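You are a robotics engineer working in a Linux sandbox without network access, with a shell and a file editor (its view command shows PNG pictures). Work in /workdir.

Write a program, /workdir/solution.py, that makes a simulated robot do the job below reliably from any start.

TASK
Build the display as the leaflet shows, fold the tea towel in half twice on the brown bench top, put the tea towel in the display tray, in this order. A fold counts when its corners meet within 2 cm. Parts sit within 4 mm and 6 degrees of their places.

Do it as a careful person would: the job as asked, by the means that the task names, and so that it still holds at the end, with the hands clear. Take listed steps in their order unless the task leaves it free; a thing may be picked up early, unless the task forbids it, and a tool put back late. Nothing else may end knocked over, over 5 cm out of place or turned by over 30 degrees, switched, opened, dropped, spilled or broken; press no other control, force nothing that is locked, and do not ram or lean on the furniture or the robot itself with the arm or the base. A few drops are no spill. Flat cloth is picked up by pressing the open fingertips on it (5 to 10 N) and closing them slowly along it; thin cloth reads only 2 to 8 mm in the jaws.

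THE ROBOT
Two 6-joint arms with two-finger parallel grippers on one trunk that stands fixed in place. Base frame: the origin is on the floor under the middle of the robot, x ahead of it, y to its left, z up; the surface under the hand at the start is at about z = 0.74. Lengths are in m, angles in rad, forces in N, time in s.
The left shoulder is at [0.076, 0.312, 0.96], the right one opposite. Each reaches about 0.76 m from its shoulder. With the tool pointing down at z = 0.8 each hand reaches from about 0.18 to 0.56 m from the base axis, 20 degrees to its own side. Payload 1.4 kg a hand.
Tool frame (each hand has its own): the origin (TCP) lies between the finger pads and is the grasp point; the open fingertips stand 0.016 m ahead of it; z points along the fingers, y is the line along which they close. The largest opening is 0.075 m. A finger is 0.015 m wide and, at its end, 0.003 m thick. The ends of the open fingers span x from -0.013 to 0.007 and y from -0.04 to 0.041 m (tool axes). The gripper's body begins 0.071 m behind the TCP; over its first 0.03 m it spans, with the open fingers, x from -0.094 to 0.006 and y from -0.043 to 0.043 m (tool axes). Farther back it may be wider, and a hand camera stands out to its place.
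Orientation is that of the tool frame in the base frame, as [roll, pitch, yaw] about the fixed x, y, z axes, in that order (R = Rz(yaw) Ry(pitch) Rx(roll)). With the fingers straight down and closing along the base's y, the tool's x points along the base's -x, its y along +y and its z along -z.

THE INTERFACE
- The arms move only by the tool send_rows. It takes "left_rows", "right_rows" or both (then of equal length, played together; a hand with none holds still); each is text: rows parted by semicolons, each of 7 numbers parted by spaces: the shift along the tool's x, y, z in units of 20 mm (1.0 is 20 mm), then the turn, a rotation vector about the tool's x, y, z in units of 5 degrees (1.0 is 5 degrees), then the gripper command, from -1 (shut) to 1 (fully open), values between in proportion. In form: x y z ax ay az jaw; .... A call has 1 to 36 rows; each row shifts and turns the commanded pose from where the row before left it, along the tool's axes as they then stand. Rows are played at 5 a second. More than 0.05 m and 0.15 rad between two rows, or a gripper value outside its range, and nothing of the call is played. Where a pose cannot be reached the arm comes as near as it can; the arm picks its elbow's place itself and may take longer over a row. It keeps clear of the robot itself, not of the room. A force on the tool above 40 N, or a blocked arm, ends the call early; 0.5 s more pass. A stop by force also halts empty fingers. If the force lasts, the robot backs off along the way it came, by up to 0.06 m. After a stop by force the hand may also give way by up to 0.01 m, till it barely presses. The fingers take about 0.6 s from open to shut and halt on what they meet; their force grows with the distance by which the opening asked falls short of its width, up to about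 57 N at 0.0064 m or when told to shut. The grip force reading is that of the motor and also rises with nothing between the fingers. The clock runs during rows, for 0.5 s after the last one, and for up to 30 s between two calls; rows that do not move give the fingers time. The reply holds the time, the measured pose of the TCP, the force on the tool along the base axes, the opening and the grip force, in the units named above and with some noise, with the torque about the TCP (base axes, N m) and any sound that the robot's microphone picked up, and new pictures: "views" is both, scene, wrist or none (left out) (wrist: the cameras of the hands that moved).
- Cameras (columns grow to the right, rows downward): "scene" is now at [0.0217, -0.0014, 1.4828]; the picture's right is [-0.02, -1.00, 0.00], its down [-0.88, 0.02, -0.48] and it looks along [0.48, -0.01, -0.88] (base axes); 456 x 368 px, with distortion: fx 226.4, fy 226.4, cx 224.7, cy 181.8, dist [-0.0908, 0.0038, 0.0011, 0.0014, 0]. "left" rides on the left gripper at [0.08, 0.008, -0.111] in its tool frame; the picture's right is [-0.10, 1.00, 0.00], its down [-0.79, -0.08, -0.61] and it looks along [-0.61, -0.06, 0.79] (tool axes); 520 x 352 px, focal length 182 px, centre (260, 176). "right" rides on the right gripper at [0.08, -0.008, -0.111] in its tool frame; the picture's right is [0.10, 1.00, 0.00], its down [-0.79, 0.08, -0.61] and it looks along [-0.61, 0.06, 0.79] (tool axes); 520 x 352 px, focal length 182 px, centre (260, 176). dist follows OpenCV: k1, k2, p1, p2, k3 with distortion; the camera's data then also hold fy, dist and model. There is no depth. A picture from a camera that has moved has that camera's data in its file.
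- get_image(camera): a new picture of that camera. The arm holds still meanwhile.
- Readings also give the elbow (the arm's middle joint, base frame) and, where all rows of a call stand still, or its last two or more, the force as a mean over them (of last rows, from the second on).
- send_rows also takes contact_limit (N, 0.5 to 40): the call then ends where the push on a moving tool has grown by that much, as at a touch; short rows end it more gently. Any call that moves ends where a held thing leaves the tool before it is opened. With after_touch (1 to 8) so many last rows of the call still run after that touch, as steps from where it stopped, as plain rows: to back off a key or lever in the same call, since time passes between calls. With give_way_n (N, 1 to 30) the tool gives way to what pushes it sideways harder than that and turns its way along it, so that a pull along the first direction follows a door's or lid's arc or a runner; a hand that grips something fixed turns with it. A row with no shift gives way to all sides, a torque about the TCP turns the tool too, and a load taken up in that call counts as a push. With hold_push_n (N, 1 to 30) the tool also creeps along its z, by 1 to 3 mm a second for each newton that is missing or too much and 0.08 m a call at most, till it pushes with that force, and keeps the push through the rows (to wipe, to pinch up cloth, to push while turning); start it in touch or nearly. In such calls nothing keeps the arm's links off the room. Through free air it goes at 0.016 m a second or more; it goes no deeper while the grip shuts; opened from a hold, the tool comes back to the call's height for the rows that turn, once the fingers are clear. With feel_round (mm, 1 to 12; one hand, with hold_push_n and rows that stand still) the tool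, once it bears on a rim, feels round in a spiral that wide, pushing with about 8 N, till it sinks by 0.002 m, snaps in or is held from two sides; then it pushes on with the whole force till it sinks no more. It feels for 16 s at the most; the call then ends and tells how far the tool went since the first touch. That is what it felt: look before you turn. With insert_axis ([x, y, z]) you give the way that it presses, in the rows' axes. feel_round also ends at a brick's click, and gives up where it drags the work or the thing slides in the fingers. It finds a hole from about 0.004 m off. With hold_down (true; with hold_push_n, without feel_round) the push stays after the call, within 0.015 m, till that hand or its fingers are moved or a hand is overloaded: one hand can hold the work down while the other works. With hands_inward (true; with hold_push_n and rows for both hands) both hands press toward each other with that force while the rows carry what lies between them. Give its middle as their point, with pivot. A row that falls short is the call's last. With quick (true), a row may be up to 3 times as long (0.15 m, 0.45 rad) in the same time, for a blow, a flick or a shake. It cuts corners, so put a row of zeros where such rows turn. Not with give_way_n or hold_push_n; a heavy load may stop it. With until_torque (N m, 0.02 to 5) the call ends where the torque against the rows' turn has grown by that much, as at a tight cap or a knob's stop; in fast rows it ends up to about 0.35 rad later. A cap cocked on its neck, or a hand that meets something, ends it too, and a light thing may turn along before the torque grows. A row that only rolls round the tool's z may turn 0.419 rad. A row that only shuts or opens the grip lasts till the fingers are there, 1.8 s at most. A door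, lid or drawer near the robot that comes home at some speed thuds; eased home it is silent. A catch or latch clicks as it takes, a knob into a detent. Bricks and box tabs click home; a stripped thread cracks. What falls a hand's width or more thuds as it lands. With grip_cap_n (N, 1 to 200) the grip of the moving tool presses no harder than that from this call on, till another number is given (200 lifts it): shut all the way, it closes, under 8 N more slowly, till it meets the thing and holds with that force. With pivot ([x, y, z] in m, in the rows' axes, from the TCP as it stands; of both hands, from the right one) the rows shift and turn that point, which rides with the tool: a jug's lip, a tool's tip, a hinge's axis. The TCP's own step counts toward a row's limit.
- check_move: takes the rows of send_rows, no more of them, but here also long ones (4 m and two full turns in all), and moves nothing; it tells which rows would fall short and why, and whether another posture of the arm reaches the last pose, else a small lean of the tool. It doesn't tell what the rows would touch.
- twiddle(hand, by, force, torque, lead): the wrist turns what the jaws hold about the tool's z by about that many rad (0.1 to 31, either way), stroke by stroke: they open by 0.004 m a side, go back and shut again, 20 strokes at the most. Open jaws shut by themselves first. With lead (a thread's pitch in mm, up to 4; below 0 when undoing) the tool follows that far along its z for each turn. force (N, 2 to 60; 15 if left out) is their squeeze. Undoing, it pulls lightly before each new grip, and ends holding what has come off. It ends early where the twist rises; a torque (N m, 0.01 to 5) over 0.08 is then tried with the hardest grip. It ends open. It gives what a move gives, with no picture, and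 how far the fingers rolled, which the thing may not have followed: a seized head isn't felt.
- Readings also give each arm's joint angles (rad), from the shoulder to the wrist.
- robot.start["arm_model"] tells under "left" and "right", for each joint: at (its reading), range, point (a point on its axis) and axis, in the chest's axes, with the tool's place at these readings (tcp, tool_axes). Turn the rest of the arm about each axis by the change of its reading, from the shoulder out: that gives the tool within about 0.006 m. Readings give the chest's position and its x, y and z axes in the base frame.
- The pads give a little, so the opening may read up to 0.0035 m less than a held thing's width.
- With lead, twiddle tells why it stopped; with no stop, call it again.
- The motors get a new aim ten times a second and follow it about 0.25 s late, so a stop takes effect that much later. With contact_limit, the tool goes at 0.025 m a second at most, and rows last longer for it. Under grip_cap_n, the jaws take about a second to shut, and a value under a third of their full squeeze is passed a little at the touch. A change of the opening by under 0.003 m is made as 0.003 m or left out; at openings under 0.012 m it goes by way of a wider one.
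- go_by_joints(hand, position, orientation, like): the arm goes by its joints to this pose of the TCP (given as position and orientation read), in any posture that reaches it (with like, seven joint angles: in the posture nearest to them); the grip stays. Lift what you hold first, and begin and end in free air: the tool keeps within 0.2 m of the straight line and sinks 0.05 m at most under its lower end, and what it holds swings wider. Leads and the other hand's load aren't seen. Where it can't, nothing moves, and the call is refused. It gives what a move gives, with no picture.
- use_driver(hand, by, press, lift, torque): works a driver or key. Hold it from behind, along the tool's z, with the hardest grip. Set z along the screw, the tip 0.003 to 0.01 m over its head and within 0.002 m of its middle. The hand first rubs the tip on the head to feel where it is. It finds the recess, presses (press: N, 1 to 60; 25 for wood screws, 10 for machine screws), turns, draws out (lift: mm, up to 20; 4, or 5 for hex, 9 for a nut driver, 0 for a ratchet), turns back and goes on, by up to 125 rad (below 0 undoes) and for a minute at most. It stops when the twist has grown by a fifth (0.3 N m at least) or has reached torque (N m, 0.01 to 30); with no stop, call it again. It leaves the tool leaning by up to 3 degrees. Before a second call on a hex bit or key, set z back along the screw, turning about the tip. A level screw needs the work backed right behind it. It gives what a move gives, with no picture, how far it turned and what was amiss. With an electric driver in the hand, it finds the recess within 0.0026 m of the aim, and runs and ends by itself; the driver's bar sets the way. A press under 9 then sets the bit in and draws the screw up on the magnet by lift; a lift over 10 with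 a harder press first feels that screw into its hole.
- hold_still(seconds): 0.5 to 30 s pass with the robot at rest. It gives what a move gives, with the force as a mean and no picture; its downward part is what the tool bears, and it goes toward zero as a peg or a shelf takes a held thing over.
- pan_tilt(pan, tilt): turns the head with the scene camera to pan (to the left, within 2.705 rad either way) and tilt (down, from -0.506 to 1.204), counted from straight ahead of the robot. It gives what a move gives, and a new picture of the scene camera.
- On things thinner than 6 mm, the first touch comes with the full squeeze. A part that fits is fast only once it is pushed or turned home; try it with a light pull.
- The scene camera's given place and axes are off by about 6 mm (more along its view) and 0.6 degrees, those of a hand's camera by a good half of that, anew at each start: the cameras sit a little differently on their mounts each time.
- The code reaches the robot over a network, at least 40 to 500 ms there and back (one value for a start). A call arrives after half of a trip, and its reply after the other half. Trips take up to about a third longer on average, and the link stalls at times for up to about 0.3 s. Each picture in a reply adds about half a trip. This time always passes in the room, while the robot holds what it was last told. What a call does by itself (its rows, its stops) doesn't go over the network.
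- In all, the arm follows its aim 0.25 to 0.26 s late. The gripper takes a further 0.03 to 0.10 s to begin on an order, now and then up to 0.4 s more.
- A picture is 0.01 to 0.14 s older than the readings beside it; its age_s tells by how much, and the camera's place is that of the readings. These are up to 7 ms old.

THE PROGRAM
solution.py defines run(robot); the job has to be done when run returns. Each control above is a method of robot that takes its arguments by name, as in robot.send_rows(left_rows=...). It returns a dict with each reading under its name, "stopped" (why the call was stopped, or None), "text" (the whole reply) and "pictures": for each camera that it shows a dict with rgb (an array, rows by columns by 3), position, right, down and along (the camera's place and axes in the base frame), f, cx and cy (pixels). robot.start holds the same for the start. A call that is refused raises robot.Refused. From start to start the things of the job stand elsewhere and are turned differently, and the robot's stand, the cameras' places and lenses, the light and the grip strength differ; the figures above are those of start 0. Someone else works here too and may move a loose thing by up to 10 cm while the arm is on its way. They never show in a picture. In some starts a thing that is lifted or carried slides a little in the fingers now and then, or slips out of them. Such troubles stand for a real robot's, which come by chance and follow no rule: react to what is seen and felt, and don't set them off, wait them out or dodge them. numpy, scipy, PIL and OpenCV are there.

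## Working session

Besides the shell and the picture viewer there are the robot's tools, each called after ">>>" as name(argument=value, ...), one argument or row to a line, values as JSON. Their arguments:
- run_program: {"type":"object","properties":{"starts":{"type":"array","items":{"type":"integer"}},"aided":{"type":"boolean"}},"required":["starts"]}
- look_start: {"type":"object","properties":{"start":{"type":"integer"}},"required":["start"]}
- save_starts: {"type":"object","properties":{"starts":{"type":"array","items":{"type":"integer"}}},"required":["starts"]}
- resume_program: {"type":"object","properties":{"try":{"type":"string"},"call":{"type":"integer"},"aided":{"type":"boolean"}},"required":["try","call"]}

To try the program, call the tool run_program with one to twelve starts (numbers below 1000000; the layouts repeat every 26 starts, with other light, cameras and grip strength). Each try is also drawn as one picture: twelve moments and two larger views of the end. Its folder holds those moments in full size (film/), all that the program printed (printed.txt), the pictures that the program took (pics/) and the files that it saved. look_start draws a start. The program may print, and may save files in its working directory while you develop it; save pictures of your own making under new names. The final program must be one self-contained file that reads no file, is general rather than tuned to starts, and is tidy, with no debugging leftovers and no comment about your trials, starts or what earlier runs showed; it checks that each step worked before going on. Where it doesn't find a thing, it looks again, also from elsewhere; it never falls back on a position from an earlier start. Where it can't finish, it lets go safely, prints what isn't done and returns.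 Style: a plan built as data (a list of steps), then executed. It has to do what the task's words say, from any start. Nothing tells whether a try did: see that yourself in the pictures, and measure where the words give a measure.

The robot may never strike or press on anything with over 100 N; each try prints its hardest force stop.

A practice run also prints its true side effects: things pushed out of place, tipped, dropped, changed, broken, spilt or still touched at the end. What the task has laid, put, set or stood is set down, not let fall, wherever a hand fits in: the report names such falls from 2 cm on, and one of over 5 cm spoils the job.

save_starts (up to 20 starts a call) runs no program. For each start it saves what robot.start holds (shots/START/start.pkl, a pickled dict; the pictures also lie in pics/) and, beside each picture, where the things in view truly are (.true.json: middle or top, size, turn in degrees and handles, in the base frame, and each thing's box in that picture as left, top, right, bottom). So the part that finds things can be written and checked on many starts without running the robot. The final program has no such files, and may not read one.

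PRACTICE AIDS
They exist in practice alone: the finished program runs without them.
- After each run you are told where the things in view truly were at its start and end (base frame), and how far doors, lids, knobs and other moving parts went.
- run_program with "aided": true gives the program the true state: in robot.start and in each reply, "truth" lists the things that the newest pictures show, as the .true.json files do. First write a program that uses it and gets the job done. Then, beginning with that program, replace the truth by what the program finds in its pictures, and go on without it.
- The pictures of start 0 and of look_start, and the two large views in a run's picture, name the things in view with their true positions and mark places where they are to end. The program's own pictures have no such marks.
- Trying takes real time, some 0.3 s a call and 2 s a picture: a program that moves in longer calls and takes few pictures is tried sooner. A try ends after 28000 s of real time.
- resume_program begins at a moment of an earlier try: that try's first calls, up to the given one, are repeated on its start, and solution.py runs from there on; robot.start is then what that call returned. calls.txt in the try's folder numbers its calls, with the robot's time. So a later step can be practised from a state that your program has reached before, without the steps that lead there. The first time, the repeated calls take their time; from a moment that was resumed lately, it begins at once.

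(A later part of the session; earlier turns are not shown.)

```bash
cd /workdir && cat src/k_survey.py src/l_grasps.py src/m_hands.py
```

```text
CALIBRATION_VIEWS = [(0.3, 0, 0.6), (0.27, 0.9, 0.35), (0.27, 0, -0.15), (0.27, -0.9, 0.35), (0.24, 0, 0.2)]
BLOCK_PLACES = (0.05, -0.06, -0.015)


class Missing(Trouble):
    """A thing is not seen where it was believed to be."""


class Surveyor(Mover):
    """Looks for things and keeps track of them."""

    def look(self, camera, things):
        """Takes a picture and returns those of the things that it confirms."""
        view = self.world.picture(camera)
        return [thing for thing in things if self.world.see(view, thing)]

    def calibrate_cameras(self):
        self.rig.set_jaws({side: OPENING for side in SIDE})
        for side in SIDE:
            self.park(side)
            for turn in (0.3, -0.6, 0.9, None):
                if self.world.sight_fingertips(side):
                    break
                if turn is None:
                    raise Trouble(f"the {side} fingertips cannot be made out")
                self.go(side, self.arm[side].tool @ pose(R=rx(turn * 0.5) @ ry(0.1)))

    def fill_block(self, view):
        """Tells the block's ends apart by the hoop, and puts the hoop and the posts in their holes."""
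        world, block = self.world, self.world.block
        scores = [rate(view, HOOP, block.T @ pose([s * BLOCK_PLACES[0], 0, 0.004]), np.zeros((1, 6)), [], 1.2)[0]
                  for s in (1, -1)]
        if scores[1] > scores[0]:
            block.reset(None, block.T @ pose(R=rz(np.pi)), STANDING)
        for thing, x in zip([world.hoop, *world.posts], BLOCK_PLACES):
            thing.put(block, block.T @ pose([x, 0, 0.004]), SEATED, SEATED)

    def find_missing(self, view):
        world = self.world
        if world.towel is None and not world.find_towel(view):
            return
        middle = world.towel.middle
        if not world.leaflet.known:
            behind = lattice((0.28, 0.46), (-0.08, 0.08), (0.133, 0.133), (3, 3, 1)) + middle
            world.find(view, world.leaflet, middle, 1.0, seeds=behind)
        for thing in (world.tray, world.block, world.sign, world.label):
            if not thing.known and world.find(view, thing, middle, 0.72) and thing is world.block:
                self.fill_block(view)
        if world.tray.known:
            world.orient_tray(view)

    def missing(self):
        return [thing.name for thing in self.world.things[1:] if not thing.known] + ["towel"] * (self.world.towel is None)

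    def survey(self):
        """Finds everything with the head, or else with the hands' cameras."""
        world = self.world
        for pan in (0.0, 0.3, -0.3):
            self.find_missing(world.turn_head(pan, 1.1))
            if not self.missing():
                break
        if pan:
            world.turn_head(0.0, 1.1)
        for side in SIDE:
            for y in (0.45, 0.25) if self.missing() else ():
                for T in self.viewpoints(side, np.array([0.45, -SIDE[side] * y, BENCH_Z]), [(0.42, 0, 0.3)]):
                    self.go(side, T)
                    self.find_missing(world.picture(side))
        if self.missing():
            raise Trouble("not found: " + ", ".join(self.missing()))

    def calibrate_arm(self, side):
        """Looks at the things on one side from several postures, which shows the joints' offsets."""
        world = self.world
        things = [world.tray] if side == "right" else [world.block, world.sign, world.label, world.hoop, *world.posts]
        target = np.mean([thing.middle for thing in things[:4]], 0)
        good = 0
        for T in self.viewpoints(side, target, CALIBRATION_VIEWS):
            self.go(side, T)
            view = world.picture(side)
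            seen = [thing for thing in things if world.see(view, thing)]
            good += bool(seen)
            if world.tray in seen:
                world.orient_tray(view)
        if good < 2:
            raise Trouble(f"the {side} camera recognises too little")

    def confirm(self, camera, thing):
        """Makes sure in a new picture that a thing is where it is believed, or finds it close by."""
        world, view = self.world, self.world.picture(camera)
        hosts = [thing]
        while isinstance(hosts[0].parent, Thing):
            hosts.insert(0, hosts[0].parent)
        seen = [world.see(view, host) for host in hosts]
        if seen[0] is False and hosts[0].parent is None and not seen[-1] and world.find(view, hosts[0], hosts[0].middle, 0.16):
            seen = [world.see(view, host) for host in hosts]
        if seen[-1] is False:
            raise Missing(f"the {thing.name} is not where it was")

    def look_closely(self, target, wishes):
        """Takes the nearer hand to where it sees a place well. Returns which hand that is."""
        side = "left" if target[1] > -0.1 or self.held("right") else "right"
        self.make_way(OTHER[side], target)
        for T in islice(self.viewpoints(side, target, wishes), 1):
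            self.go(side, T)
        return side

    def face(self, side, thing):
        """Takes a picture of a flat thing, as squarely as the hand can."""
        outward = heading_of(thing.middle - arm_base(side))
        wishes = sorted(product([0.24], (0, -0.45, 0.45, -0.9, 0.9), (0.2, 0.55, 0.9, 1.25)),
                        key=lambda wish: -abs(tool_axes(outward + wish[1], wish[2]) @ SIGHT @ thing.T[:3, 1]))
        for T in islice(self.viewpoints(side, thing.middle, wishes), 1):
            self.go(side, T)
        return self.world.picture(side)

    def locate(self, thing):
        """Makes sure with the head's camera, or else with a hand's, where a thing is."""
        for attempt in range(3 * thing.known):
            for side in SIDE:
                if attempt == 1 and not self.held(side):
                    self.park(side)
            with suppress(Missing):
                return self.confirm("scene" if attempt < 2 else self.look_closely(thing.middle, CALIBRATION_VIEWS), thing)
        self.search(thing)

    def search(self, thing):
        """Looks for a lost thing round where it was, and then all over the bench."""
        world, last = self.world, np.r_[thing.middle[:2], BENCH_Z]
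        places = lattice((world.front + 0.15, world.front + 0.42), (-0.48, 0.48), (BENCH_Z, BENCH_Z), (2, 4, 1))
        for place in [last, *sorted(places, key=lambda place: np.linalg.norm(place - last))]:
            thing.lose()
            camera = self.look_closely(place, [(0.33, heading, 0.25) for heading in (0, 0.6, -0.6)])
            if world.find(world.picture(camera), thing, place, 0.3, any_way=True):
                if self.look(self.look_closely(thing.middle, CALIBRATION_VIEWS[1:]), [thing]):
                    if thing.shape in LETTERING:
                        view = self.face(camera, thing)
                        world.see(view, thing)
                        world.orient_board(view, thing)
                    return
        thing.lose()
        raise Trouble(f"the {thing.name} is not to be found")


PAD = 0.011
X_AXIS, Y_AXIS = np.eye(3)[:2]


class Grasp:
    """A way to hold a shape: the tool's pose in the shape's frame, the width held, and how awkward it is."""

    def __init__(self, T, width, cost=0.0):
        self.T, self.width, self.cost = T, width, cost
        self.aim, self.opening = T, min(OPENING, width + 0.026)

    def askew(self, angle, opening):
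        """This grasp begun at an angle, for a thing that turns into it as the fingers shut."""
        grasp = Grasp(self.T, self.width, self.cost + 1.5 + abs(angle))
        grasp.aim, grasp.opening = pose(R=rz(angle)) @ self.T, opening
        return grasp


def fan(point, closing, approach, tilts, width, cost):
    """Grasps with the pads at a point and the camera to either side, tilted (degrees) about the closing line."""
    out = []
    for y in (closing, -closing):
        for tilt in np.radians(tilts):
            z = rot(-y * tilt) @ approach
            T = pose(point - z * PAD, np.column_stack([np.cross(y, z), y, z]))
            out.append(Grasp(T, width, cost + 0.3 * (tilt - 0.05) ** 2))
    return out


def board_grasps(thickness, height, aside):
    """Across a board's faces from above, and across its height for when it lies flat."""
    out = [g for x in (0, -aside, aside)
           for g in fan((x, 0, height - 0.016), Y_AXIS, -UP, range(-45, 76, 15), thickness, 0.5 * bool(x))]
    return out + [g for x in (-aside, aside) for s in (-1, 1)
                  for g in fan((x, s * (thickness / 2 - 0.008), height / 2), UP, s * Y_AXIS, range(-30, 46, 15), height, 1.0)]


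def all_grasps():
    label = board_grasps(0.012, 0.046, 0.022) + fan((0, 0, 0.03), X_AXIS, -UP, range(-30, 151, 15), 0.07, 3.5)
    label += [g.askew(angle, OPENING) for g in fan((0, 0, 0.026), Y_AXIS, -UP, (30, 45, 60, 75), 0.012, 0.0)
              for angle in (-1.0, -0.7, -0.4, 0.4, 0.7, 1.0)]
    post = [g for a in np.arange(12) * np.pi / 12 for z, tilts in ((0.097, (0, 30, 50, 70, 90, -90)), (0.06, (-55,)))
            for g in fan((0, 0, z), rz(a) @ X_AXIS, -UP, tilts, 2 * DOWEL, 0.0)]
    hoop = fan((0, 0, 0.057), X_AXIS, -UP, range(-90, 91, 15), 0.062, 0.4)
    for a in np.radians(np.arange(-90, 91, 22.5)):
        hoop += fan(UP * 0.057 + ry(a) @ UP * 0.016, Y_AXIS, -ry(a) @ UP, (-20, 0, 20), 0.008, 0.15 * a * a)
    hoop += [g.askew(angle, 0.06) for g in hoop if g.cost < 0.3 for angle in (-0.6, -0.35, 0.35, 0.6)]
    grasps = {LABEL: label, SIGN: board_grasps(0.02, 0.05, 0.035), POST: post, HOOP: hoop}
    return {shape: sorted((g for g in some if clearance(placed(PALM, g.T), placed(shape.solids, pose())) > 0.005),
                          key=lambda g: g.cost) for shape, some in grasps.items()}


GRASPS = all_grasps()
TRAY_GRASPS = [g for point, closing, width in
               [((x, y, 0.018), X_AXIS, 0.006) for x in (-0.1145, 0.1145) for y in (-0.08, 0, 0.07)]
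               + [((x, -0.159, 0.018), Y_AXIS, 0.006) for x in (-0.05, 0.05)]
               for g in fan(point, closing, -UP, range(-30, 46, 15), width, 0.0)]


GRIPPED = spread(np.array([2.5, 0.4, 2.5]), np.array([1.2, 2.5, 1.2]))
SLIDING = spread(np.array([5, 0.4, 6]), np.array([2, 9, 2]))
LOOSE = 0.012


class Handler(Surveyor):
    """Picks things up, hands them over and sets them down."""

    def holder(self, thing):
        return next((side for side in SIDE if thing in self.held(side)), None)

    def can_hold(self, side, thing, grasp, T, margin=0.007, leaving=False):
        """Whether a hand can come to a thing at T for this grasp, or else leave it there."""
        G, width = (grasp.T, min(OPENING, grasp.width + LOOSE)) if leaving else (grasp.aim, grasp.opening)
        poses = [drawn_back(T @ G, back) for back in (0, 0.04)]
        if min(self.arm[side].ease(P) for P in poses) < 0.1 * self.care:
            return False
        obstacles = self.obstacles(side, [thing], other_arm=False)
        return all(self.fits(side, P, obstacles, margin, width=width, load=False) for P in poses)

    def can_lift(self, side, T, height):
        return self.arm[side].ease(shifted(T, UP * height)) > 0.03

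    def grip(self, side, thing, grasp):
        """Shuts the fingers on a thing, which from then on rides with the hand."""
        arm = self.arm[side]
        self.rig.set_jaws({side: 0.0}, rows=2 + int((grasp.opening - grasp.width) / 0.008))
        if not -0.005 < arm.width - grasp.width < 0.004:
            self.let_go(side, grasp.opening)
            if thing.shape in LETTERING and not self.holder(thing):
                thing.lose()
            raise Trouble(f"the {side} hand missed the {thing.name}")
        G = grasp.T @ inv(thing.T @ grasp.aim) @ arm.tool
        R = G[:3, :3]
        axis = np.cross(R[:, 1], grasp.T[:3, 1])
        G = pose(G[:3, 3] - grasp.T[:3, 1] * ((G[:3, 3] - grasp.T[:3, 3]) @ grasp.T[:3, 1]), rot(axis) @ R)
        T, pads = arm.tool @ inv(G), apply(arm.tool, UP * PAD)
        thing.put(arm.hand, T, *(doubt_about(pads, arm.tool[:3, :3], doubt, T) for doubt in (GRIPPED, SLIDING)))
        arm.holding = arm.width

    def open_hand(self, side, opening=OPENING, rows=1):
        for _ in range(3):
            if abs(self.arm[side].width - opening) < 0.004 or self.rig.set_jaws({side: opening}, rows, 4 - rows // 2):
                return

    def let_go(self, side, opening, back=0.05):
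        """Opens the fingers and draws the hand away from where it held."""
        arm = self.arm[side]
        self.open_hand(side, opening, 4)
        self.rig.move(side, drawn_back(arm.tool, back), 0.012, free=arm.aim_known)

    def come_to(self, side, thing, grasp):
        """Brings the open fingers round a thing, watching it on the way."""
        arm = self.arm[side]
        self.open_hand(side, grasp.opening)
        for _ in range(3):
            before = thing.T
            self.go(side, self.stand_off(side, before @ grasp.aim, 0.07))
            self.confirm(side, thing)
            if gap(before, thing.T)[0] < 0.015:
                break
        if not self.fits(side, thing.T @ grasp.aim, self.obstacles(side, [thing], False), 0, 0, width=grasp.opening):
            raise Trouble(f"the {thing.name} is not to be had this way")
        self.rig.move(side, drawn_back(thing.T @ grasp.aim, 0.035), 0.012)
        self.confirm(side, thing)
        self.rig.settle({side: drawn_back(thing.T @ grasp.aim, 0.035)}, 0.0015 if grasp.opening < OPENING else 0.0007)
        self.rig.move(side, thing.T @ grasp.aim, 0.008)
        self.rig.settle({side: thing.T @ grasp.aim}, 0.0015, 2)

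    def stand_off(self, side, T, farthest):
        """The pose drawn back along the fingers, as far as there is room."""
        obstacles = self.obstacles(side)
        poses = [drawn_back(T, back) for back in np.arange(farthest, 0.04, -0.01)]
        return next((P for P in poses if self.fits(side, P, obstacles, 0.006)), drawn_back(T, 0.04))

    def pick(self, side, thing, grasp):
        arm, height = self.arm[side], 0.04
        self.make_way(OTHER[side], thing.middle)
        self.come_to(side, thing, grasp)
        self.grip(side, thing, grasp)
        self.rig.move(side, shifted(arm.tool, UP * height), 0.006)
        self.check_hold(side, thing)

    def check_width(self, side, thing):
        if self.arm[side].width < max(self.arm[side].holding - 0.004, 0.002):
            raise Trouble(f"the {thing.name} has slipped in the fingers")

    def check_hold(self, side, thing):
        """Makes sure that a thing is still in the fingers, and sees how it sits there."""
        self.check_width(side, thing)
        self.look(side, [thing])

    def carry_to(self, side, thing, T):
        self.go(side, T @ inv(thing.local))
        self.check_hold(side, thing)

    def set_down(self, side, thing, T):
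        arm = self.arm[side]
        self.make_way(OTHER[side], T[:3, 3])
        self.carry_to(side, thing, shifted(T, UP * 0.03))
        self.rig.move(side, shifted(T, UP * 0.008) @ inv(thing.local), 0.008)
        self.rig.settle({side: shifted(T, UP * 0.008) @ inv(thing.local)}, 0.0015, 2)
        self.rig.move(side, shifted(T, -UP * 0.006) @ inv(thing.local), 0.003, free=False)
        T, opening = shifted(T, (thing.T - T)[:3, 3] * (1, 1, 0)), min(OPENING, arm.width + 0.026)
        thing.put(None, T, *(doubt_about(T[:3, 3], np.eye(3), doubt, T) for doubt in (UNEVEN, STANDING + UNEVEN)))
        self.let_go(side, opening)
        self.look(side, [thing])

    def hands_clear(self, given, taken, margin):
        """Whether the right hand can come to, and the left one leave, a thing that both hold in these ways."""
        stages = ((0, given.width, 0, taken.opening), (0, given.opening, 0, taken.width),
                  (0, given.width, 0.035, taken.opening), (0.035, given.opening, 0, taken.width))
        return all(clearance(hand_solids("left", drawn_back(given.T, a), wa),
                             hand_solids("right", drawn_back(taken.T, b), wb), margin) >= margin for a, wa, b, wb in stages)

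    def meeting(self, thing, given, taken):
        """A pose in the air at which a thing can pass from the left hand to the right one, or None."""
        grasps, rated = {"left": given, "right": taken}, []
        for k, R in enumerate(Rotation.random(600, 0).as_matrix()):
            T = pose(np.array([0.34 + 0.04 * (k % 3), 0, 0.88 + 0.04 * (k % 2)]) - R @ thing.shape.middle, R)
            if all(self.arm[side].ease(T @ g.T) > 0.15 * self.care for side, g in grasps.items()):
                rated.append((sum(self.arm[side].comfort(T @ g.T) for side, g in grasps.items()) + 0.1 * R[2, 2], T))
        for _, T in sorted(rated, key=lambda entry: -entry[0])[:6]:
            if all(self.can_hold(side, thing, g, T, 0.025) for side, g in grasps.items()):
                left, right = (self.arm[s].solids(self.arm[s].solve(T @ g.T), g.opening) for s, g in grasps.items())
                if min(clearance(left[-4:], right), clearance(left, right[-4:])) > 0.012 + 0.013 * self.care:
                    return T
        return None

    def hand_over(self, thing, taken, T):
        """Passes a thing from the left hand to the right one."""
        left = self.arm["left"]
        self.make_way("right", T[:3, 3])
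        self.carry_to("left", thing, T)
        if thing.shape is HOOP:
            self.world.belief.forget(thing, thing.play, 1.0)
            self.world.see(self.face("right", thing), thing)
        if np.dot(gap(thing.T, T), (1, 0.04)) > 0.018:
            return
        opening = min(OPENING, left.width + 0.026)
        self.come_to("right", thing, taken)
        self.grip("right", thing, taken)
        self.let_go("left", opening, 0.06)
        self.check_hold("right", thing)
```

```bash
cd /workdir && cat src/n_display.py; cat exp/harness.py
```

```text
LABEL_DEPTH, POST_DEPTH, SIGN_DEPTH, HOOP_DEPTH = 0.014, 0.022, 0.02, 0.018
SIGN_SEAT = np.array([0, RAIL_Y, RAIL_Z - POST_DEPTH + 0.11 - SIGN_DEPTH])
HOOP_SEAT = SIGN_SEAT + UP * (0.05 - HOOP_DEPTH)
# How a part can shift in its socket. The posts rock in their holes, and with them the sign.
ROCKING = spread(0, np.array([2.5, 1, 0]))
PLAY = {LABEL: SEATED, POST: SEATED + spread(0, np.array([1.5, 1.5, 0])), HOOP: SEATED + spread(0, np.array([0, 0, 2.5])),
        SIGN: SEATED / 3 + doubt_about(UP * (SIGN_DEPTH - 0.11), np.eye(3), ROCKING, pose())}
WATCH_VIEWS = [(heading, tilt, aside) for heading in (-0.9, -0.6, -0.3, 0, 0.3, 0.6) for tilt in (1.1, 0.9, 0.7)
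               for aside in (-0.5, 0, 0.5)]


# Ways into a tight socket. A part leans so that one corner dips in, slides to the socket's wall and is stood up
# against that. Each way gives that corner and where it first touches (mm along and across), then its stages: the
# lean along and across and the twist (degrees), and the force along, across and up (N).
ASTRAY = 24
PEG_WAY = ((0, 6), (0, -4), [(0, 20, 0, 0, 3, -2), (0, 20, 0, 0, 2, -3), (0, 0, 0, 0, 1.2, -3.5)])
WAYS = {
    POST: PEG_WAY,
    HOOP: PEG_WAY,
    SIGN: ((0, 6), (0, 4), [(0, 20, 0, 0, -2.5, -2), (0, 20, 0, 1.5, -1.2, -2), (0, 20, 0, -1.5, -1.2, -2),
                            (0, 0, 0, 0, -1, -4)]),
    LABEL: ((35, 6), (-4, -4), [(7, 20, 3, 3, 2.5, -2), (7, 20, 3, 3, 0.6, -2), (0, 20, 3, 1.5, 0.3, -2.5),
                                (0, 20, 0, 0, 2, -2), (0, 0, 0, 0, 1.2, -4)]),
}


class Socket:
    """The place of a part: its pose on the thing that takes it, and how deep it goes in there."""

    def __init__(self, host, point, depth):
        self.host, self.local, self.depth = host, pose(np.array(point) - UP * depth), depth
        self.misses = 0

    @property
    def T(self):
        return self.host.T @ self.local


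class Entry:
    """One way of a part into its socket: its turn there, and the directions along and across."""

    def __init__(self, socket, shape, turn, along, across):
        self.socket, self.turn, self.axes = socket, pose(R=rz(turn)), np.array([along, across, UP])
        corner, start, stages = WAYS[shape]
        self.corner, self.start = np.array(corner) @ self.axes[:2] / 1000, np.array([*start, 0.0])
        self.leans, self.forces = np.hsplit(np.array(stages, float), 2)

    @property
    def seat(self):
        return self.socket.T @ self.turn

    def pose(self, lean, at):
        """The part's pose at this lean, with its corner so many mm from the socket's mouth."""
        place = self.corner + UP * self.socket.depth + at @ self.axes / 1000
        R = rot(np.cross(*self.axes[:2]) * np.radians(lean[2])) @ rot(np.cross(UP, np.radians(lean) @ self.axes))
        return self.socket.T @ pose(place, R) @ pose(-self.corner) @ self.turn

    def over(self, height):
        return self.pose(self.leans[0], self.start + UP * height)

    def holds(self, T):
        """Whether a part at T sits in the socket."""
        off = inv(self.seat) @ T
        return np.hypot(*off[:2, 3]) < 0.009 and off[2, 3] < 0.004 and off[2, 2] > np.cos(0.14)

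    def reached(self, T):
        """Where the corner is, with the part at T."""
        place = apply(inv(self.socket.T) @ T @ inv(self.turn), self.corner)
        return self.axes @ (place - self.corner - UP * self.socket.depth) * 1000


class Builder(Handler):
    """Moves the tray and fits the parts of the display."""

    def tray_path(self, goal):
        """Poses that slide the tray toward a goal, swerving round the towel and the leaflet."""
        world = self.world
        outlines = [thing.corners for thing in (world.towel, world.leaflet.known and world.leaflet) if thing]
        return slide_path(on_bench(world.tray.T), goal, TRAY.corners, outlines, 0.02)

    def move_tray(self, goal):
        tray, arm = self.world.tray, self.arm["right"]
        for attempt in range(5):
            self.locate(tray)
            path = self.tray_path(goal)
            distance, angle = gap(tray.T, path[-1])
            if distance + 0.2 * angle < 0.02 + 0.008 * attempt:
                return
            for count in (len(path), len(path) * 2 // 3, len(path) // 3):
                poses = [tray.T] + path[:count][::-3]
                rated = [(min(min(arm.ease(T @ g.T) for T in poses), 0.3) - 0.3 * g.cost, g) for g in TRAY_GRASPS]
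                grasp = next((g for ease, g in sorted(rated, key=lambda entry: -entry[0])
                              if ease > 0.03 and self.can_hold("right", tray, g, tray.T, 0.008)
                              and all(self.room("right", arm.solve(T @ g.T), BEAM) > 0.025 for T in poses)), None)
                if grasp:
                    self.drag_tray(grasp, goal, count / len(path))
                    break
        raise Trouble("the tray does not get to its place")

    def drag_tray(self, grasp, goal, share):
        tray, arm = self.world.tray, self.arm["right"]
        self.come_to("right", tray, grasp)
        self.rig.set_jaws({"right": 0.0}, rows=5)
        path, G = self.tray_path(goal), inv(on_bench(tray.T)) @ arm.tool
        if arm.width > 0.002:
            path = path[:round(len(path) * share)]
            aims = [T @ G for T in path]
            for _ in range(2):
                self.rig.follow({"right": aims}, free=False)
                tray.put(None, on_bench(arm.tool @ inv(G)), STANDING, STANDING)
                if not self.look("right", [tray]) or gap(tray.T, path[-1])[0] > 0.04 or self.rig.stopped:
                    break
                aims, G = line(aims[-1], path[-1] @ inv(on_bench(tray.T)) @ aims[-1], 0.008, 0.03), inv(on_bench(tray.T)) @ arm.tool
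            self.rig.move("right", arm.tool, free=False)
        self.let_go("right", grasp.opening, 0.07)
        self.look("right", [tray])

    def building_place(self):
        towel = self.world.towel.corners
        return pose([max(0.36, towel[:, 0].min() + 0.09), towel[:, 1].min() - 0.06 - RAIL_Y, BENCH_Z])

    def entries(self, part, grasp, socket):
        """The entries by which the right hand can bring a part into its socket with this grasp, the best first."""
        arm, count = self.arm["right"], 24 if part.shape is POST else 2
        obstacles = self.obstacles("right", [part], other_arm=False)

        def awkward(turn):
            T = socket.T @ pose(R=rz(turn)) @ grasp.T
            return -arm.comfort(T) - 0.25 * T[1, 2]

        for turn in sorted(np.arange(count) * 2 * np.pi / count, key=awkward)[:8]:
            if not self.can_hold("right", part, grasp, socket.T @ pose(R=rz(turn)), 0.003, True):
                continue
            if part.shape in (POST, HOOP):
                closing = unit(rz(turn) @ grasp.T[:3, 1] * (1, 1, 0))
                ways = [(np.cross(closing, UP), s * closing) for s in (1, -1)]
            else:
                ways = [(a * X_AXIS, b * Y_AXIS) for a in (1, -1) for b in (1, -1)]
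            entries = [Entry(socket, part.shape, turn, *axes) for axes in ways]
            for entry in sorted(entries, key=lambda e: (e.over(0) @ grasp.T)[2, 2] - arm.comfort(e.over(0) @ grasp.T)):
                tools = [entry.pose(lean, -UP * 5) @ grasp.T for lean in np.unique(entry.leans, axis=0)]
                if self.can_lift("right", entry.over(0) @ grasp.T, 0.025) and all(
                        self.fits("right", T, obstacles, 0.004, width=grasp.width, load=False) for T in tools):
                    yield entry

    def holds(self, part, T):
        """The ways in which a part can be picked up from T."""
        sides = [side for side, s in SIDE.items() if s * T[1, 3] < 0.16 or self.care < 0.3]
        holds = [(side, g) for side in sides for g in GRASPS[part.shape]
                 if self.can_lift(side, T @ g.aim, 0.035) and self.can_hold(side, part, g, T)]
        return sorted(holds, key=lambda hold: hold[1].cost - 2 * min(0.25, self.arm[hold[0]].ease(T @ hold[1].aim)))

    def relay_places(self, part, rest):
        """Free poses between the arms at which a part can be set down and taken up again."""
        near = self.world.towel.corners[:, 0].min() + 0.02 + 0.3 * np.ptp(part.shape.corners, axis=0).max()
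        others = [s for thing in self.world.things if thing is not part for s in thing.solids]
        for yaw in np.radians([0, 180, 25, -25, 155, 205, 55, -55, 125, 235, 90, 270]):
            for dx, y in ((0, 0), (0, 0.07), (0, -0.07), (0.06, 0)):
                T = pose([max(0.33, near) + dx, y, BENCH_Z + 0.001], rz(yaw)) @ rest
                if clearance(placed(part.shape.solids, T), others) >= 0.03:
                    yield T

    def put_down(self, side, part):
        """Sets a part down between the arms in any way that the hand can, the steadiest first."""
        grasp, shape = Grasp(inv(part.local), self.arm[side].width), part.shape
        rests = [FLAT[0] @ rz(k * np.pi / 6) for k in range(12)] if shape is POST else [np.eye(3)] * (shape is not HOOP) + [*FLAT]
        for self.care, tilt in product((1.0, 0.3), (0, 0.12, -0.12, 0.25, -0.25, 0.6, -0.6, 1.0, -1.0)):
            for R in [R @ rot(axis * tilt) for R in rests for axis in (grasp.T[:3, 1], grasp.T[:3, 0])]:
                for T in self.relay_places(part, pose(-UP * (shape.corners @ R[2]).min(), R)):
                    if self.can_hold(side, part, grasp, T, leaving=True) and self.can_lift(side, T @ grasp.T, 0.04):
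                        self.set_down(side, part, T)
                        return part.lose()

    def way_on(self, part, holds, socket):
        """The best of these holds for getting a part to its socket, and the move that follows it; or None."""
        fitting = cache(lambda grasp: any(self.entries(part, grasp, socket)))
        for side, grasp in holds:
            if side == "right" and (grasp.cost < 0.3 or part.shape in (POST, HOOP)) and fitting(grasp):
                return side, grasp, (self.insert, part, socket)
        if part.shape in (LABEL, SIGN):
            finals = [g for g in GRASPS[part.shape] if g.cost < 0.3 and fitting(g)]
            places = [T for T in self.relay_places(part, pose()) if any(self.can_hold("right", part, g, T) for g in finals)]
            for side, grasp in holds:
                for T in places:
                    if self.can_hold(side, part, grasp, T, leaving=True) and self.can_lift(side, T @ grasp.T, 0.04):
                        return side, grasp, (self.set_down, side, part, T)
        pairs = [(grasp, final) for side, grasp in holds if side == "left" for final in GRASPS[part.shape]
                 if final.cost < 1.3 and np.linalg.norm((grasp.T - final.T) @ (0, 0, PAD, 1)) > 0.012]
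        for margin in (0.015, 0.007):
            for grasp, final in sorted(pairs, key=lambda pair: pair[0].cost + pair[1].cost):
                if fitting(final) and self.hands_clear(grasp, final, margin * max(self.care, 0.4)):
                    T = self.meeting(part, grasp, final)
                    if T is not None:
                        return "left", grasp, (self.hand_over, part, final, T)
        return None

    def fit(self, part, socket):
        """Brings a part from wherever it is into its socket."""
        for _ in range(14):
            side = self.holder(part)
            if not side:
                self.locate(part)
                if part.parent is socket.host:
                    return
            for self.care in (1.0, 0.5, 0.15):
                holds = [(side, Grasp(inv(part.local), self.arm[side].width))] if side else self.holds(part, part.T)
                way = self.way_on(part, holds, socket)
                if way:
                    break
            else:
                if side:
                    self.put_down(side, part)
                raise Trouble(f"no way to get the {part.name} to its place")
            if side:
                way[2][0](*way[2][1:])
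            else:
                self.pick(way[0], part, way[1])
        raise Trouble(f"the {part.name} does not get to its place")

    def watch_poses(self, part, entry):
        """Two poses from which the left camera sees a part over its socket from different sides, the better one last."""
        left, right = self.arm["left"], self.arm["right"]
        tool, mouth = entry.seat @ inv(part.local), entry.seat[:3, 3] + UP * entry.socket.depth
        busy = [s for P in (shifted(tool, UP * 0.03), tool, drawn_back(tool, 0.04))
                for s in right.solids(right.need(P), right.width + LOOSE)]
        fixed = right.solids(right.q, right.width) + [s for thing in self.world.things if thing is not part for s in thing.solids]
        edges = apply(part.T, part.shape.edges[:, :3])
        marks, rated = edges[edges[:, 2] < part.middle[2]], []
        obstacles, outward = self.obstacles("left") + busy, heading_of(mouth - arm_base("left"))
        for heading, tilt, aside in WATCH_VIEWS:
            poses = (viewpoint(mouth, distance, outward + heading, tilt, aside) for distance in np.arange(0.19, 0.44, 0.04))
            P = next((P for P in poses if self.fits("left", P, obstacles, 0.03)), None)
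            if P is None:
                continue
            eye = (P @ left.camera.local)[:3, 3]
            screens = [(s, Q, 0.002) for s, Q in fixed + fingers(P, OPENING)]
            sight = unit(mouth - eye)
            rated.append((0.3 * abs(sight @ right.tool[:3, 1]) + 0.8 * min(-sight[2], 0.45) - 0.1 * abs(aside)
                          - hidden(eye, marks, screens).mean() - 2 * np.linalg.norm(eye - mouth), sight, P))
        if not rated:
            raise Trouble(f"the left camera gets no view of the {part.name}'s place")
        best = max(rated, key=lambda view: view[0])
        other = max(rated, key=lambda view: view[0] + np.linalg.norm(np.cross(view[1], best[1])))
        return [other[2], best[2]][other is best:]

    def insert(self, part, socket):
        arm, world = self.arm["right"], self.world
        entries = list(islice(self.entries(part, Grasp(inv(part.local), arm.width), socket), 1 + socket.misses % 4))
        entry = entries[socket.misses % 4 % len(entries)]
        display = [thing for thing in world.things if world.tray in (thing, thing.parent)]
        with suppress(Missing):
            self.confirm("scene", world.tray)
        self.make_way("left", socket.T[:3, 3])
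        self.open_hand("left")
        self.carry_to("right", part, entry.over(15))
        with suppress(Missing):
            self.confirm("right", world.tray)
        seen = self.look("right", display[1:])
        for P in self.watch_poses(part, entry):
            self.go("left", P)
            seen += self.look("left", display + [part])
        seen += self.look("right", display + [part])
        self.check_width("right", part)
        if socket.host not in seen:
            raise Trouble(f"the {socket.host.name} is not where it was")
        if np.dot(gap(part.T, entry.over(15)), (1, 0.1)) > 0.035:
            return
        home = self.slide_in(part, entry)
        if home and part.shape in (SIGN, HOOP):
            self.rig.move("right", shifted(entry.seat, (part.T - entry.seat)[:3, 3] * UP) @ inv(part.local), 0.003, 0.02, free=False)
            world.belief.forget(world.sign, PLAY[SIGN], 1.0)
        elif home:
            world.tray.local = shifted(world.tray.T, (part.T - entry.seat)[:3, 3] * (0.7, 0.7, 0))
            self.rig.move("right", arm.tool, free=False)
        world.belief.forget(world.tray, STANDING / 3, 1.0)
        world.belief.forget(part, part.play / 3, 1.0)
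        if not (home and part in self.look_twice(display + [part]) and entry.holds(part.T)):
            socket.misses += 1
            self.rig.move("right", shifted(arm.tool, UP * (0.015 - entry.reached(part.T)[2] / 1000)), 0.003, free=False)
            return
        part.put(socket.host, entry.seat, PLAY[part.shape], PLAY[part.shape])
        self.let_go("right", arm.width + LOOSE)
        if part not in self.look_twice(display + [part]):
            raise Trouble(f"the {part.name} has not stayed in its place")

    def display_true(self):
        """Whether a close look from two sides shows the sign upright, and the hoop on it and in line with it."""
        world, seen = self.world, []
        self.locate(world.tray)
        for part in (world.sign, world.hoop):
            world.belief.forget(part, part.play, 1.0)
        for heading in (0.7, -0.7):
            side = self.look_closely(world.sign.middle, [(0.26, heading * share, 0.55) for share in (1, 0.5, 0)])
            seen += self.look(side, [world.tray, world.sign, world.hoop])
        if world.sign not in seen:
            raise Trouble("the sign is not to be seen on its posts")
        off = inv(world.tray.T @ pose(HOOP_SEAT)) @ world.hoop.T
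        self.note("%d,%d,%d" % (*apply(off, HOOP.middle)[:2] * 1000, np.degrees(off[1, 0])))
        return np.hypot(*apply(off, HOOP.middle)[:2]) < 0.0045 and abs(off[1, 0]) < 0.09

    def true_up(self, anyway=False):
        """Stands the sign upright and turns the hoop into line, by gripping the hoop just where it belongs."""
        world = self.world
        for attempt in range(3):
            if (attempt or not anyway) and self.display_true():
                return
            seat, self.care = world.tray.T @ pose(HOOP_SEAT), 1.0
            holds = [(side, g) for side, g in self.holds(world.hoop, seat) if g.cost < 0.3 and g.width < 0.01]
            if not holds:
                raise Trouble("the hoop is out of reach")
            side, grasp = holds[0]
            self.make_way(OTHER[side], seat[:3, 3])
            self.open_hand(side, 0.045)
            self.go(side, self.stand_off(side, seat @ grasp.T, 0.07))
            self.confirm(side, world.tray)
            seat = world.tray.T @ pose(HOOP_SEAT)
            self.rig.move(side, seat @ grasp.T, 0.008)
            self.rig.settle({side: seat @ grasp.T}, 0.001, 3)
            self.rig.set_jaws({side: 0.0}, rows=10)
            self.let_go(side, 0.03)
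            for part, place in ((world.sign, SIGN_SEAT), (world.hoop, HOOP_SEAT)):
                part.put(part.parent, world.tray.T @ pose(place), part.play / 4, part.play)
        raise Trouble("the display does not stand true")

    def look_twice(self, things):
        return self.look("right", things) + self.look("left", things)

    def press(self, part, entry, stops):
        """Moves the part through leans, places of its corner and forces there. Returns where the corner gets to."""
        arm, path = self.arm["right"], []
        for lean, at, force in stops:
            T = entry.pose(lean, at)
            corner = apply(T @ inv(entry.turn), entry.corner)
            path.append(arm.pressing(T @ inv(part.local), corner, entry.socket.T[:3, :3] @ (force @ entry.axes)))
        if not (self.rig.track({"right": path}, free=False) and arm.aim_known):
            raise Trouble(f"the {part.name} cannot be led to its place")
        return entry.reached(part.T)

    def slide_in(self, part, entry):
        """Feels a part into its socket. Returns whether the hand has gone all the way."""
        lean, force, depth = entry.leans[0], -1.5 * UP, entry.socket.depth * 1000
        kept = np.array([part.shape is LABEL, 1, 1])
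        self.rig.move("right", entry.over(6) @ inv(part.local), 0.005)
        self.rig.settle({"right": entry.over(6) @ inv(part.local)}, 0.0015, 2)
        self.check_width("right", part)
        at = self.press(part, entry, [(lean, entry.start + UP * z, force * (z < 0)) for z in (3, 0, -1)])
        for next_lean, next_force in zip(entry.leans, entry.forces):
            count = 3 + int(np.abs(next_lean - lean).max() / 2.5)
            at = self.press(part, entry, [(lean + (next_lean - lean) * k / count, at * kept,
                                           force + (next_force - force) * min(1, k / 3)) for k in range(1, count + 1)])
            lean, force = next_lean, next_force
            if abs(at[1]) > ASTRAY:
                return False
        for _ in range(4):
            if at[2] < 1 - depth or np.hypot(*at[:2]) > ASTRAY:
                break
            before, at = at, self.press(part, entry, [(lean, at * kept - UP * z, -4 * UP) for z in (1, 2, 3)])
            if at[2] > before[2] - 1.5:
                break
        return at[2] < 4 - depth and abs(at[1]) <= ASTRAY


# ---- development harness ----
import time,pickle,os,re,glob,traceback
np.set_printoptions(precision=3, suppress=True, linewidth=190)
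NAME={'tray':'display tray','post block':'post block','sign':'dark green sign','label':'cream label block','hoop':'little woven hoop','first post':'sign post','second post':'sign post'}
class Spy:
    def __init__(s,robot,n): s.robot,s.n,s.start,s.Refused,s.pending,s.truth,s.t,s.log=robot,n,robot.start,robot.Refused,None,None,0,[]
    def flush(s):
        if s.pending:
            v,n,cam=s.pending;s.pending=None;w=DEV['job'].world
            s.log.append(dict(n=n,cam=cam,rgb=v.rgb.astype(np.uint8),T=v.T,f=v.f,centre=v.centre,dist=v.dist,truth=s.truth,notes=DEV['notes'],towel=w.towel and w.towel.corners,
                things={t.name:t.T for t in w.things if t.known},tools={h:(a.tool,a.width) for h,a in w.arm.items()},extra=DEV.pop('extra',None)))
            DEV['notes']=[]
    def __getattr__(s,name):
        def call(**k):
            s.flush();r=getattr(s.robot,name)(**k);s.n+=1;s.t=r.get('time_s',s.t);s.truth=r.get('truth',s.truth)
            if r.get('stopped') and 'held' not in str(r['stopped']): print(' [%d %s]'%(s.n,'left' if 'held' in str(r['stopped']) else re.sub(r'stopped in |the force on the tool passed its limit at |\(the readings.*','',str(r['stopped']))[:60]),end='')
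            open('texts.txt','a').write('%d %s %s\n'%(s.n,name,' | '.join(l for l in r.get('text','').split('\n') if not re.match(r'(left|right)_(pos|ori|ft|joint|elbow|finger)|chest|head',l))))
            return r
        return call
DEV=dict(notes=[])
def dev_names():
    out={k:v for k,v in globals().items() if isinstance(v,(type,Shape))}
    out['spy']=DEV['spy'];return out
def dev_save():
    names={id(v):k for k,v in dev_names().items()}
    class P(pickle.Pickler):
        def persistent_id(s,o): return names.get(id(o))
    with open('state_%d.pkl'%DEV['spy'].n,'wb') as f: P(f).dump((DEV['job'],DEV['step']))
def dev_load(path):
    names=dev_names()
    class U(pickle.Unpickler):
        def persistent_load(s,k): return names[k]
    return U(open(path,'rb')).load()
def dev_wrap(cls,name,before=None,after=None):
    f=getattr(cls,name)
    def g(*a,**k):
        if before: before(*a)
        r=f(*a,**k)
        if after: after(r,*a)
        return r
    setattr(cls,name,g)
def dev_err(thing):
    c=[t for t in DEV['spy'].truth or [] if t['name']==NAME.get(thing.name) and 'centre' in t]
    if not c: return ''
    t=min(c,key=lambda t:np.linalg.norm(thing.middle-t['centre']))
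    return '%s yaw %.0f tilt %.0f/%s'%(((thing.middle-t['centre'])*1000).round().astype(int),(np.degrees(heading_of(thing.T[:3,0]))-t['yaw']+90)%180-90,np.degrees(np.arccos(min(1,thing.T[2,2]))),t.get('tilt'))
def _pic(v,w,*a): DEV['spy'].pending=(v,DEV['spy'].n,a[0] if isinstance(a[0],str) else 'scene')
dev_wrap(World,'picture',after=_pic);dev_wrap(World,'turn_head',after=_pic)
def _match(r,m,*a): DEV.setdefault('m',[]).append('q%.2f s%.2f n%d'%(m.quality,m.score,m.count))
dev_wrap(Match,'__init__',after=_match)
def _see(r,w,v,t):
    if r is not None: DEV['notes'].append('%s %s %s u%.0f %s'%(t.name,r,'|'.join(DEV.get('m',[])[-2:]),getattr(w.belief,'surprise',0),dev_err(t)))
    DEV['m']=[]
dev_wrap(World,'see',after=_see)
def _trace(r,w,*a): DEV['extra']=[w.towel.corners]+list(w.towel.seen)
dev_wrap(World,'trace_towel',after=_trace)
def _reach(r,e,T):
    if not DEV.setdefault('at',[]) or np.abs(DEV['at'][-1]-r).max()>1e-6: DEV['at'].append(r)
dev_wrap(Entry,'reached',after=_reach)
def _slide(r,*a):
    if CONFIG.get('verbose',1) or not r: print('  ',DEV['spy'].n,r,' '.join('%.0f,%.0f,%.1f'%tuple(o) for o in DEV['at']))
    DEV['at']=[]
dev_wrap(Job,'slide_in',after=_slide)
def _learn(a):
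    d=np.degrees(a.aim-a.q)
    if np.abs(d).max()>3.5 and DEV.get('said',0)<2: print(' [%d %s lead %d]'%(DEV['spy'].n,a.side,np.abs(d).max()),end='');DEV['said']=DEV.get('said',0)+1
dev_wrap(Arm,'learn',before=_learn)
def _act(name):
    def f(job,*a):
        if CONFIG.get('verbose',1): print(' %d %.0fs %s'%(DEV['spy'].n,DEV['spy'].t,name),*[x if isinstance(x,str) else x.name for x in a if isinstance(x,(str,Thing))])
        dev_save()
    return f
for _n in CONFIG.get('acts','pick set_down hand_over insert drag_tray').split(): dev_wrap(Job,_n,before=_act(_n))
def run(robot):
    res=CONFIG.get('resume');spy=DEV['spy']=Spy(robot,0);t0=time.time()
    if res and robot.start['time_s']>0:
        start=re.findall(r'start(\d+)',os.getcwd())[0];c=[]
        for d in [d for r in res.split() for d in glob.glob('/workdir/runs/%s*_start%s'%(r,start))]:
            at={int(l.split()[0]):float(l.split()[1]) for l in open(d+'/calls.txt') if l[0].isdigit()}
            c+=[(abs(at.get(n,1e9)-robot.start['time_s']),n,f) for f in glob.glob(d+'/state_*.pkl') for n in [int(f.split('_')[-1][:-4])]]
        _,spy.n,f=min(c);job,first=dev_load(f);print('from',f[14:],'%.1f'%_)
    else: job,first=Job(World(spy)),0
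    DEV['job']=job;first=CONFIG.get('first',first)
    try:
        if 'experiment' in globals(): DEV['step']=first;return experiment(job)
        plan=make_plan(job)
        for k,step_ in list(enumerate(plan))[first:CONFIG.get('last',99)+1]:
            if k in CONFIG.get('skip',()): continue
            DEV['step']=k;dev_save()
            if CONFIG.get('verbose',1)>1: print('%d %.0fs == %d %s'%(spy.n,spy.t,k,step_[0]))
            if not carry_out(job,step_): break
            DEV['step']=k+1;dev_save()
    except Exception as e: print(spy.n,repr(e),'<',' < '.join('%s:%d'%(f.name,f.lineno) for f in traceback.extract_tb(e.__traceback__)[::-1][:6]))
    finally:
        spy.flush();pickle.dump(spy.log,open('log.pkl','wb'));print('calls',spy.n,'sim %.0fs real %.0fs cpu %.0fs'%(spy.t,time.time()-t0,time.process_time()))
```

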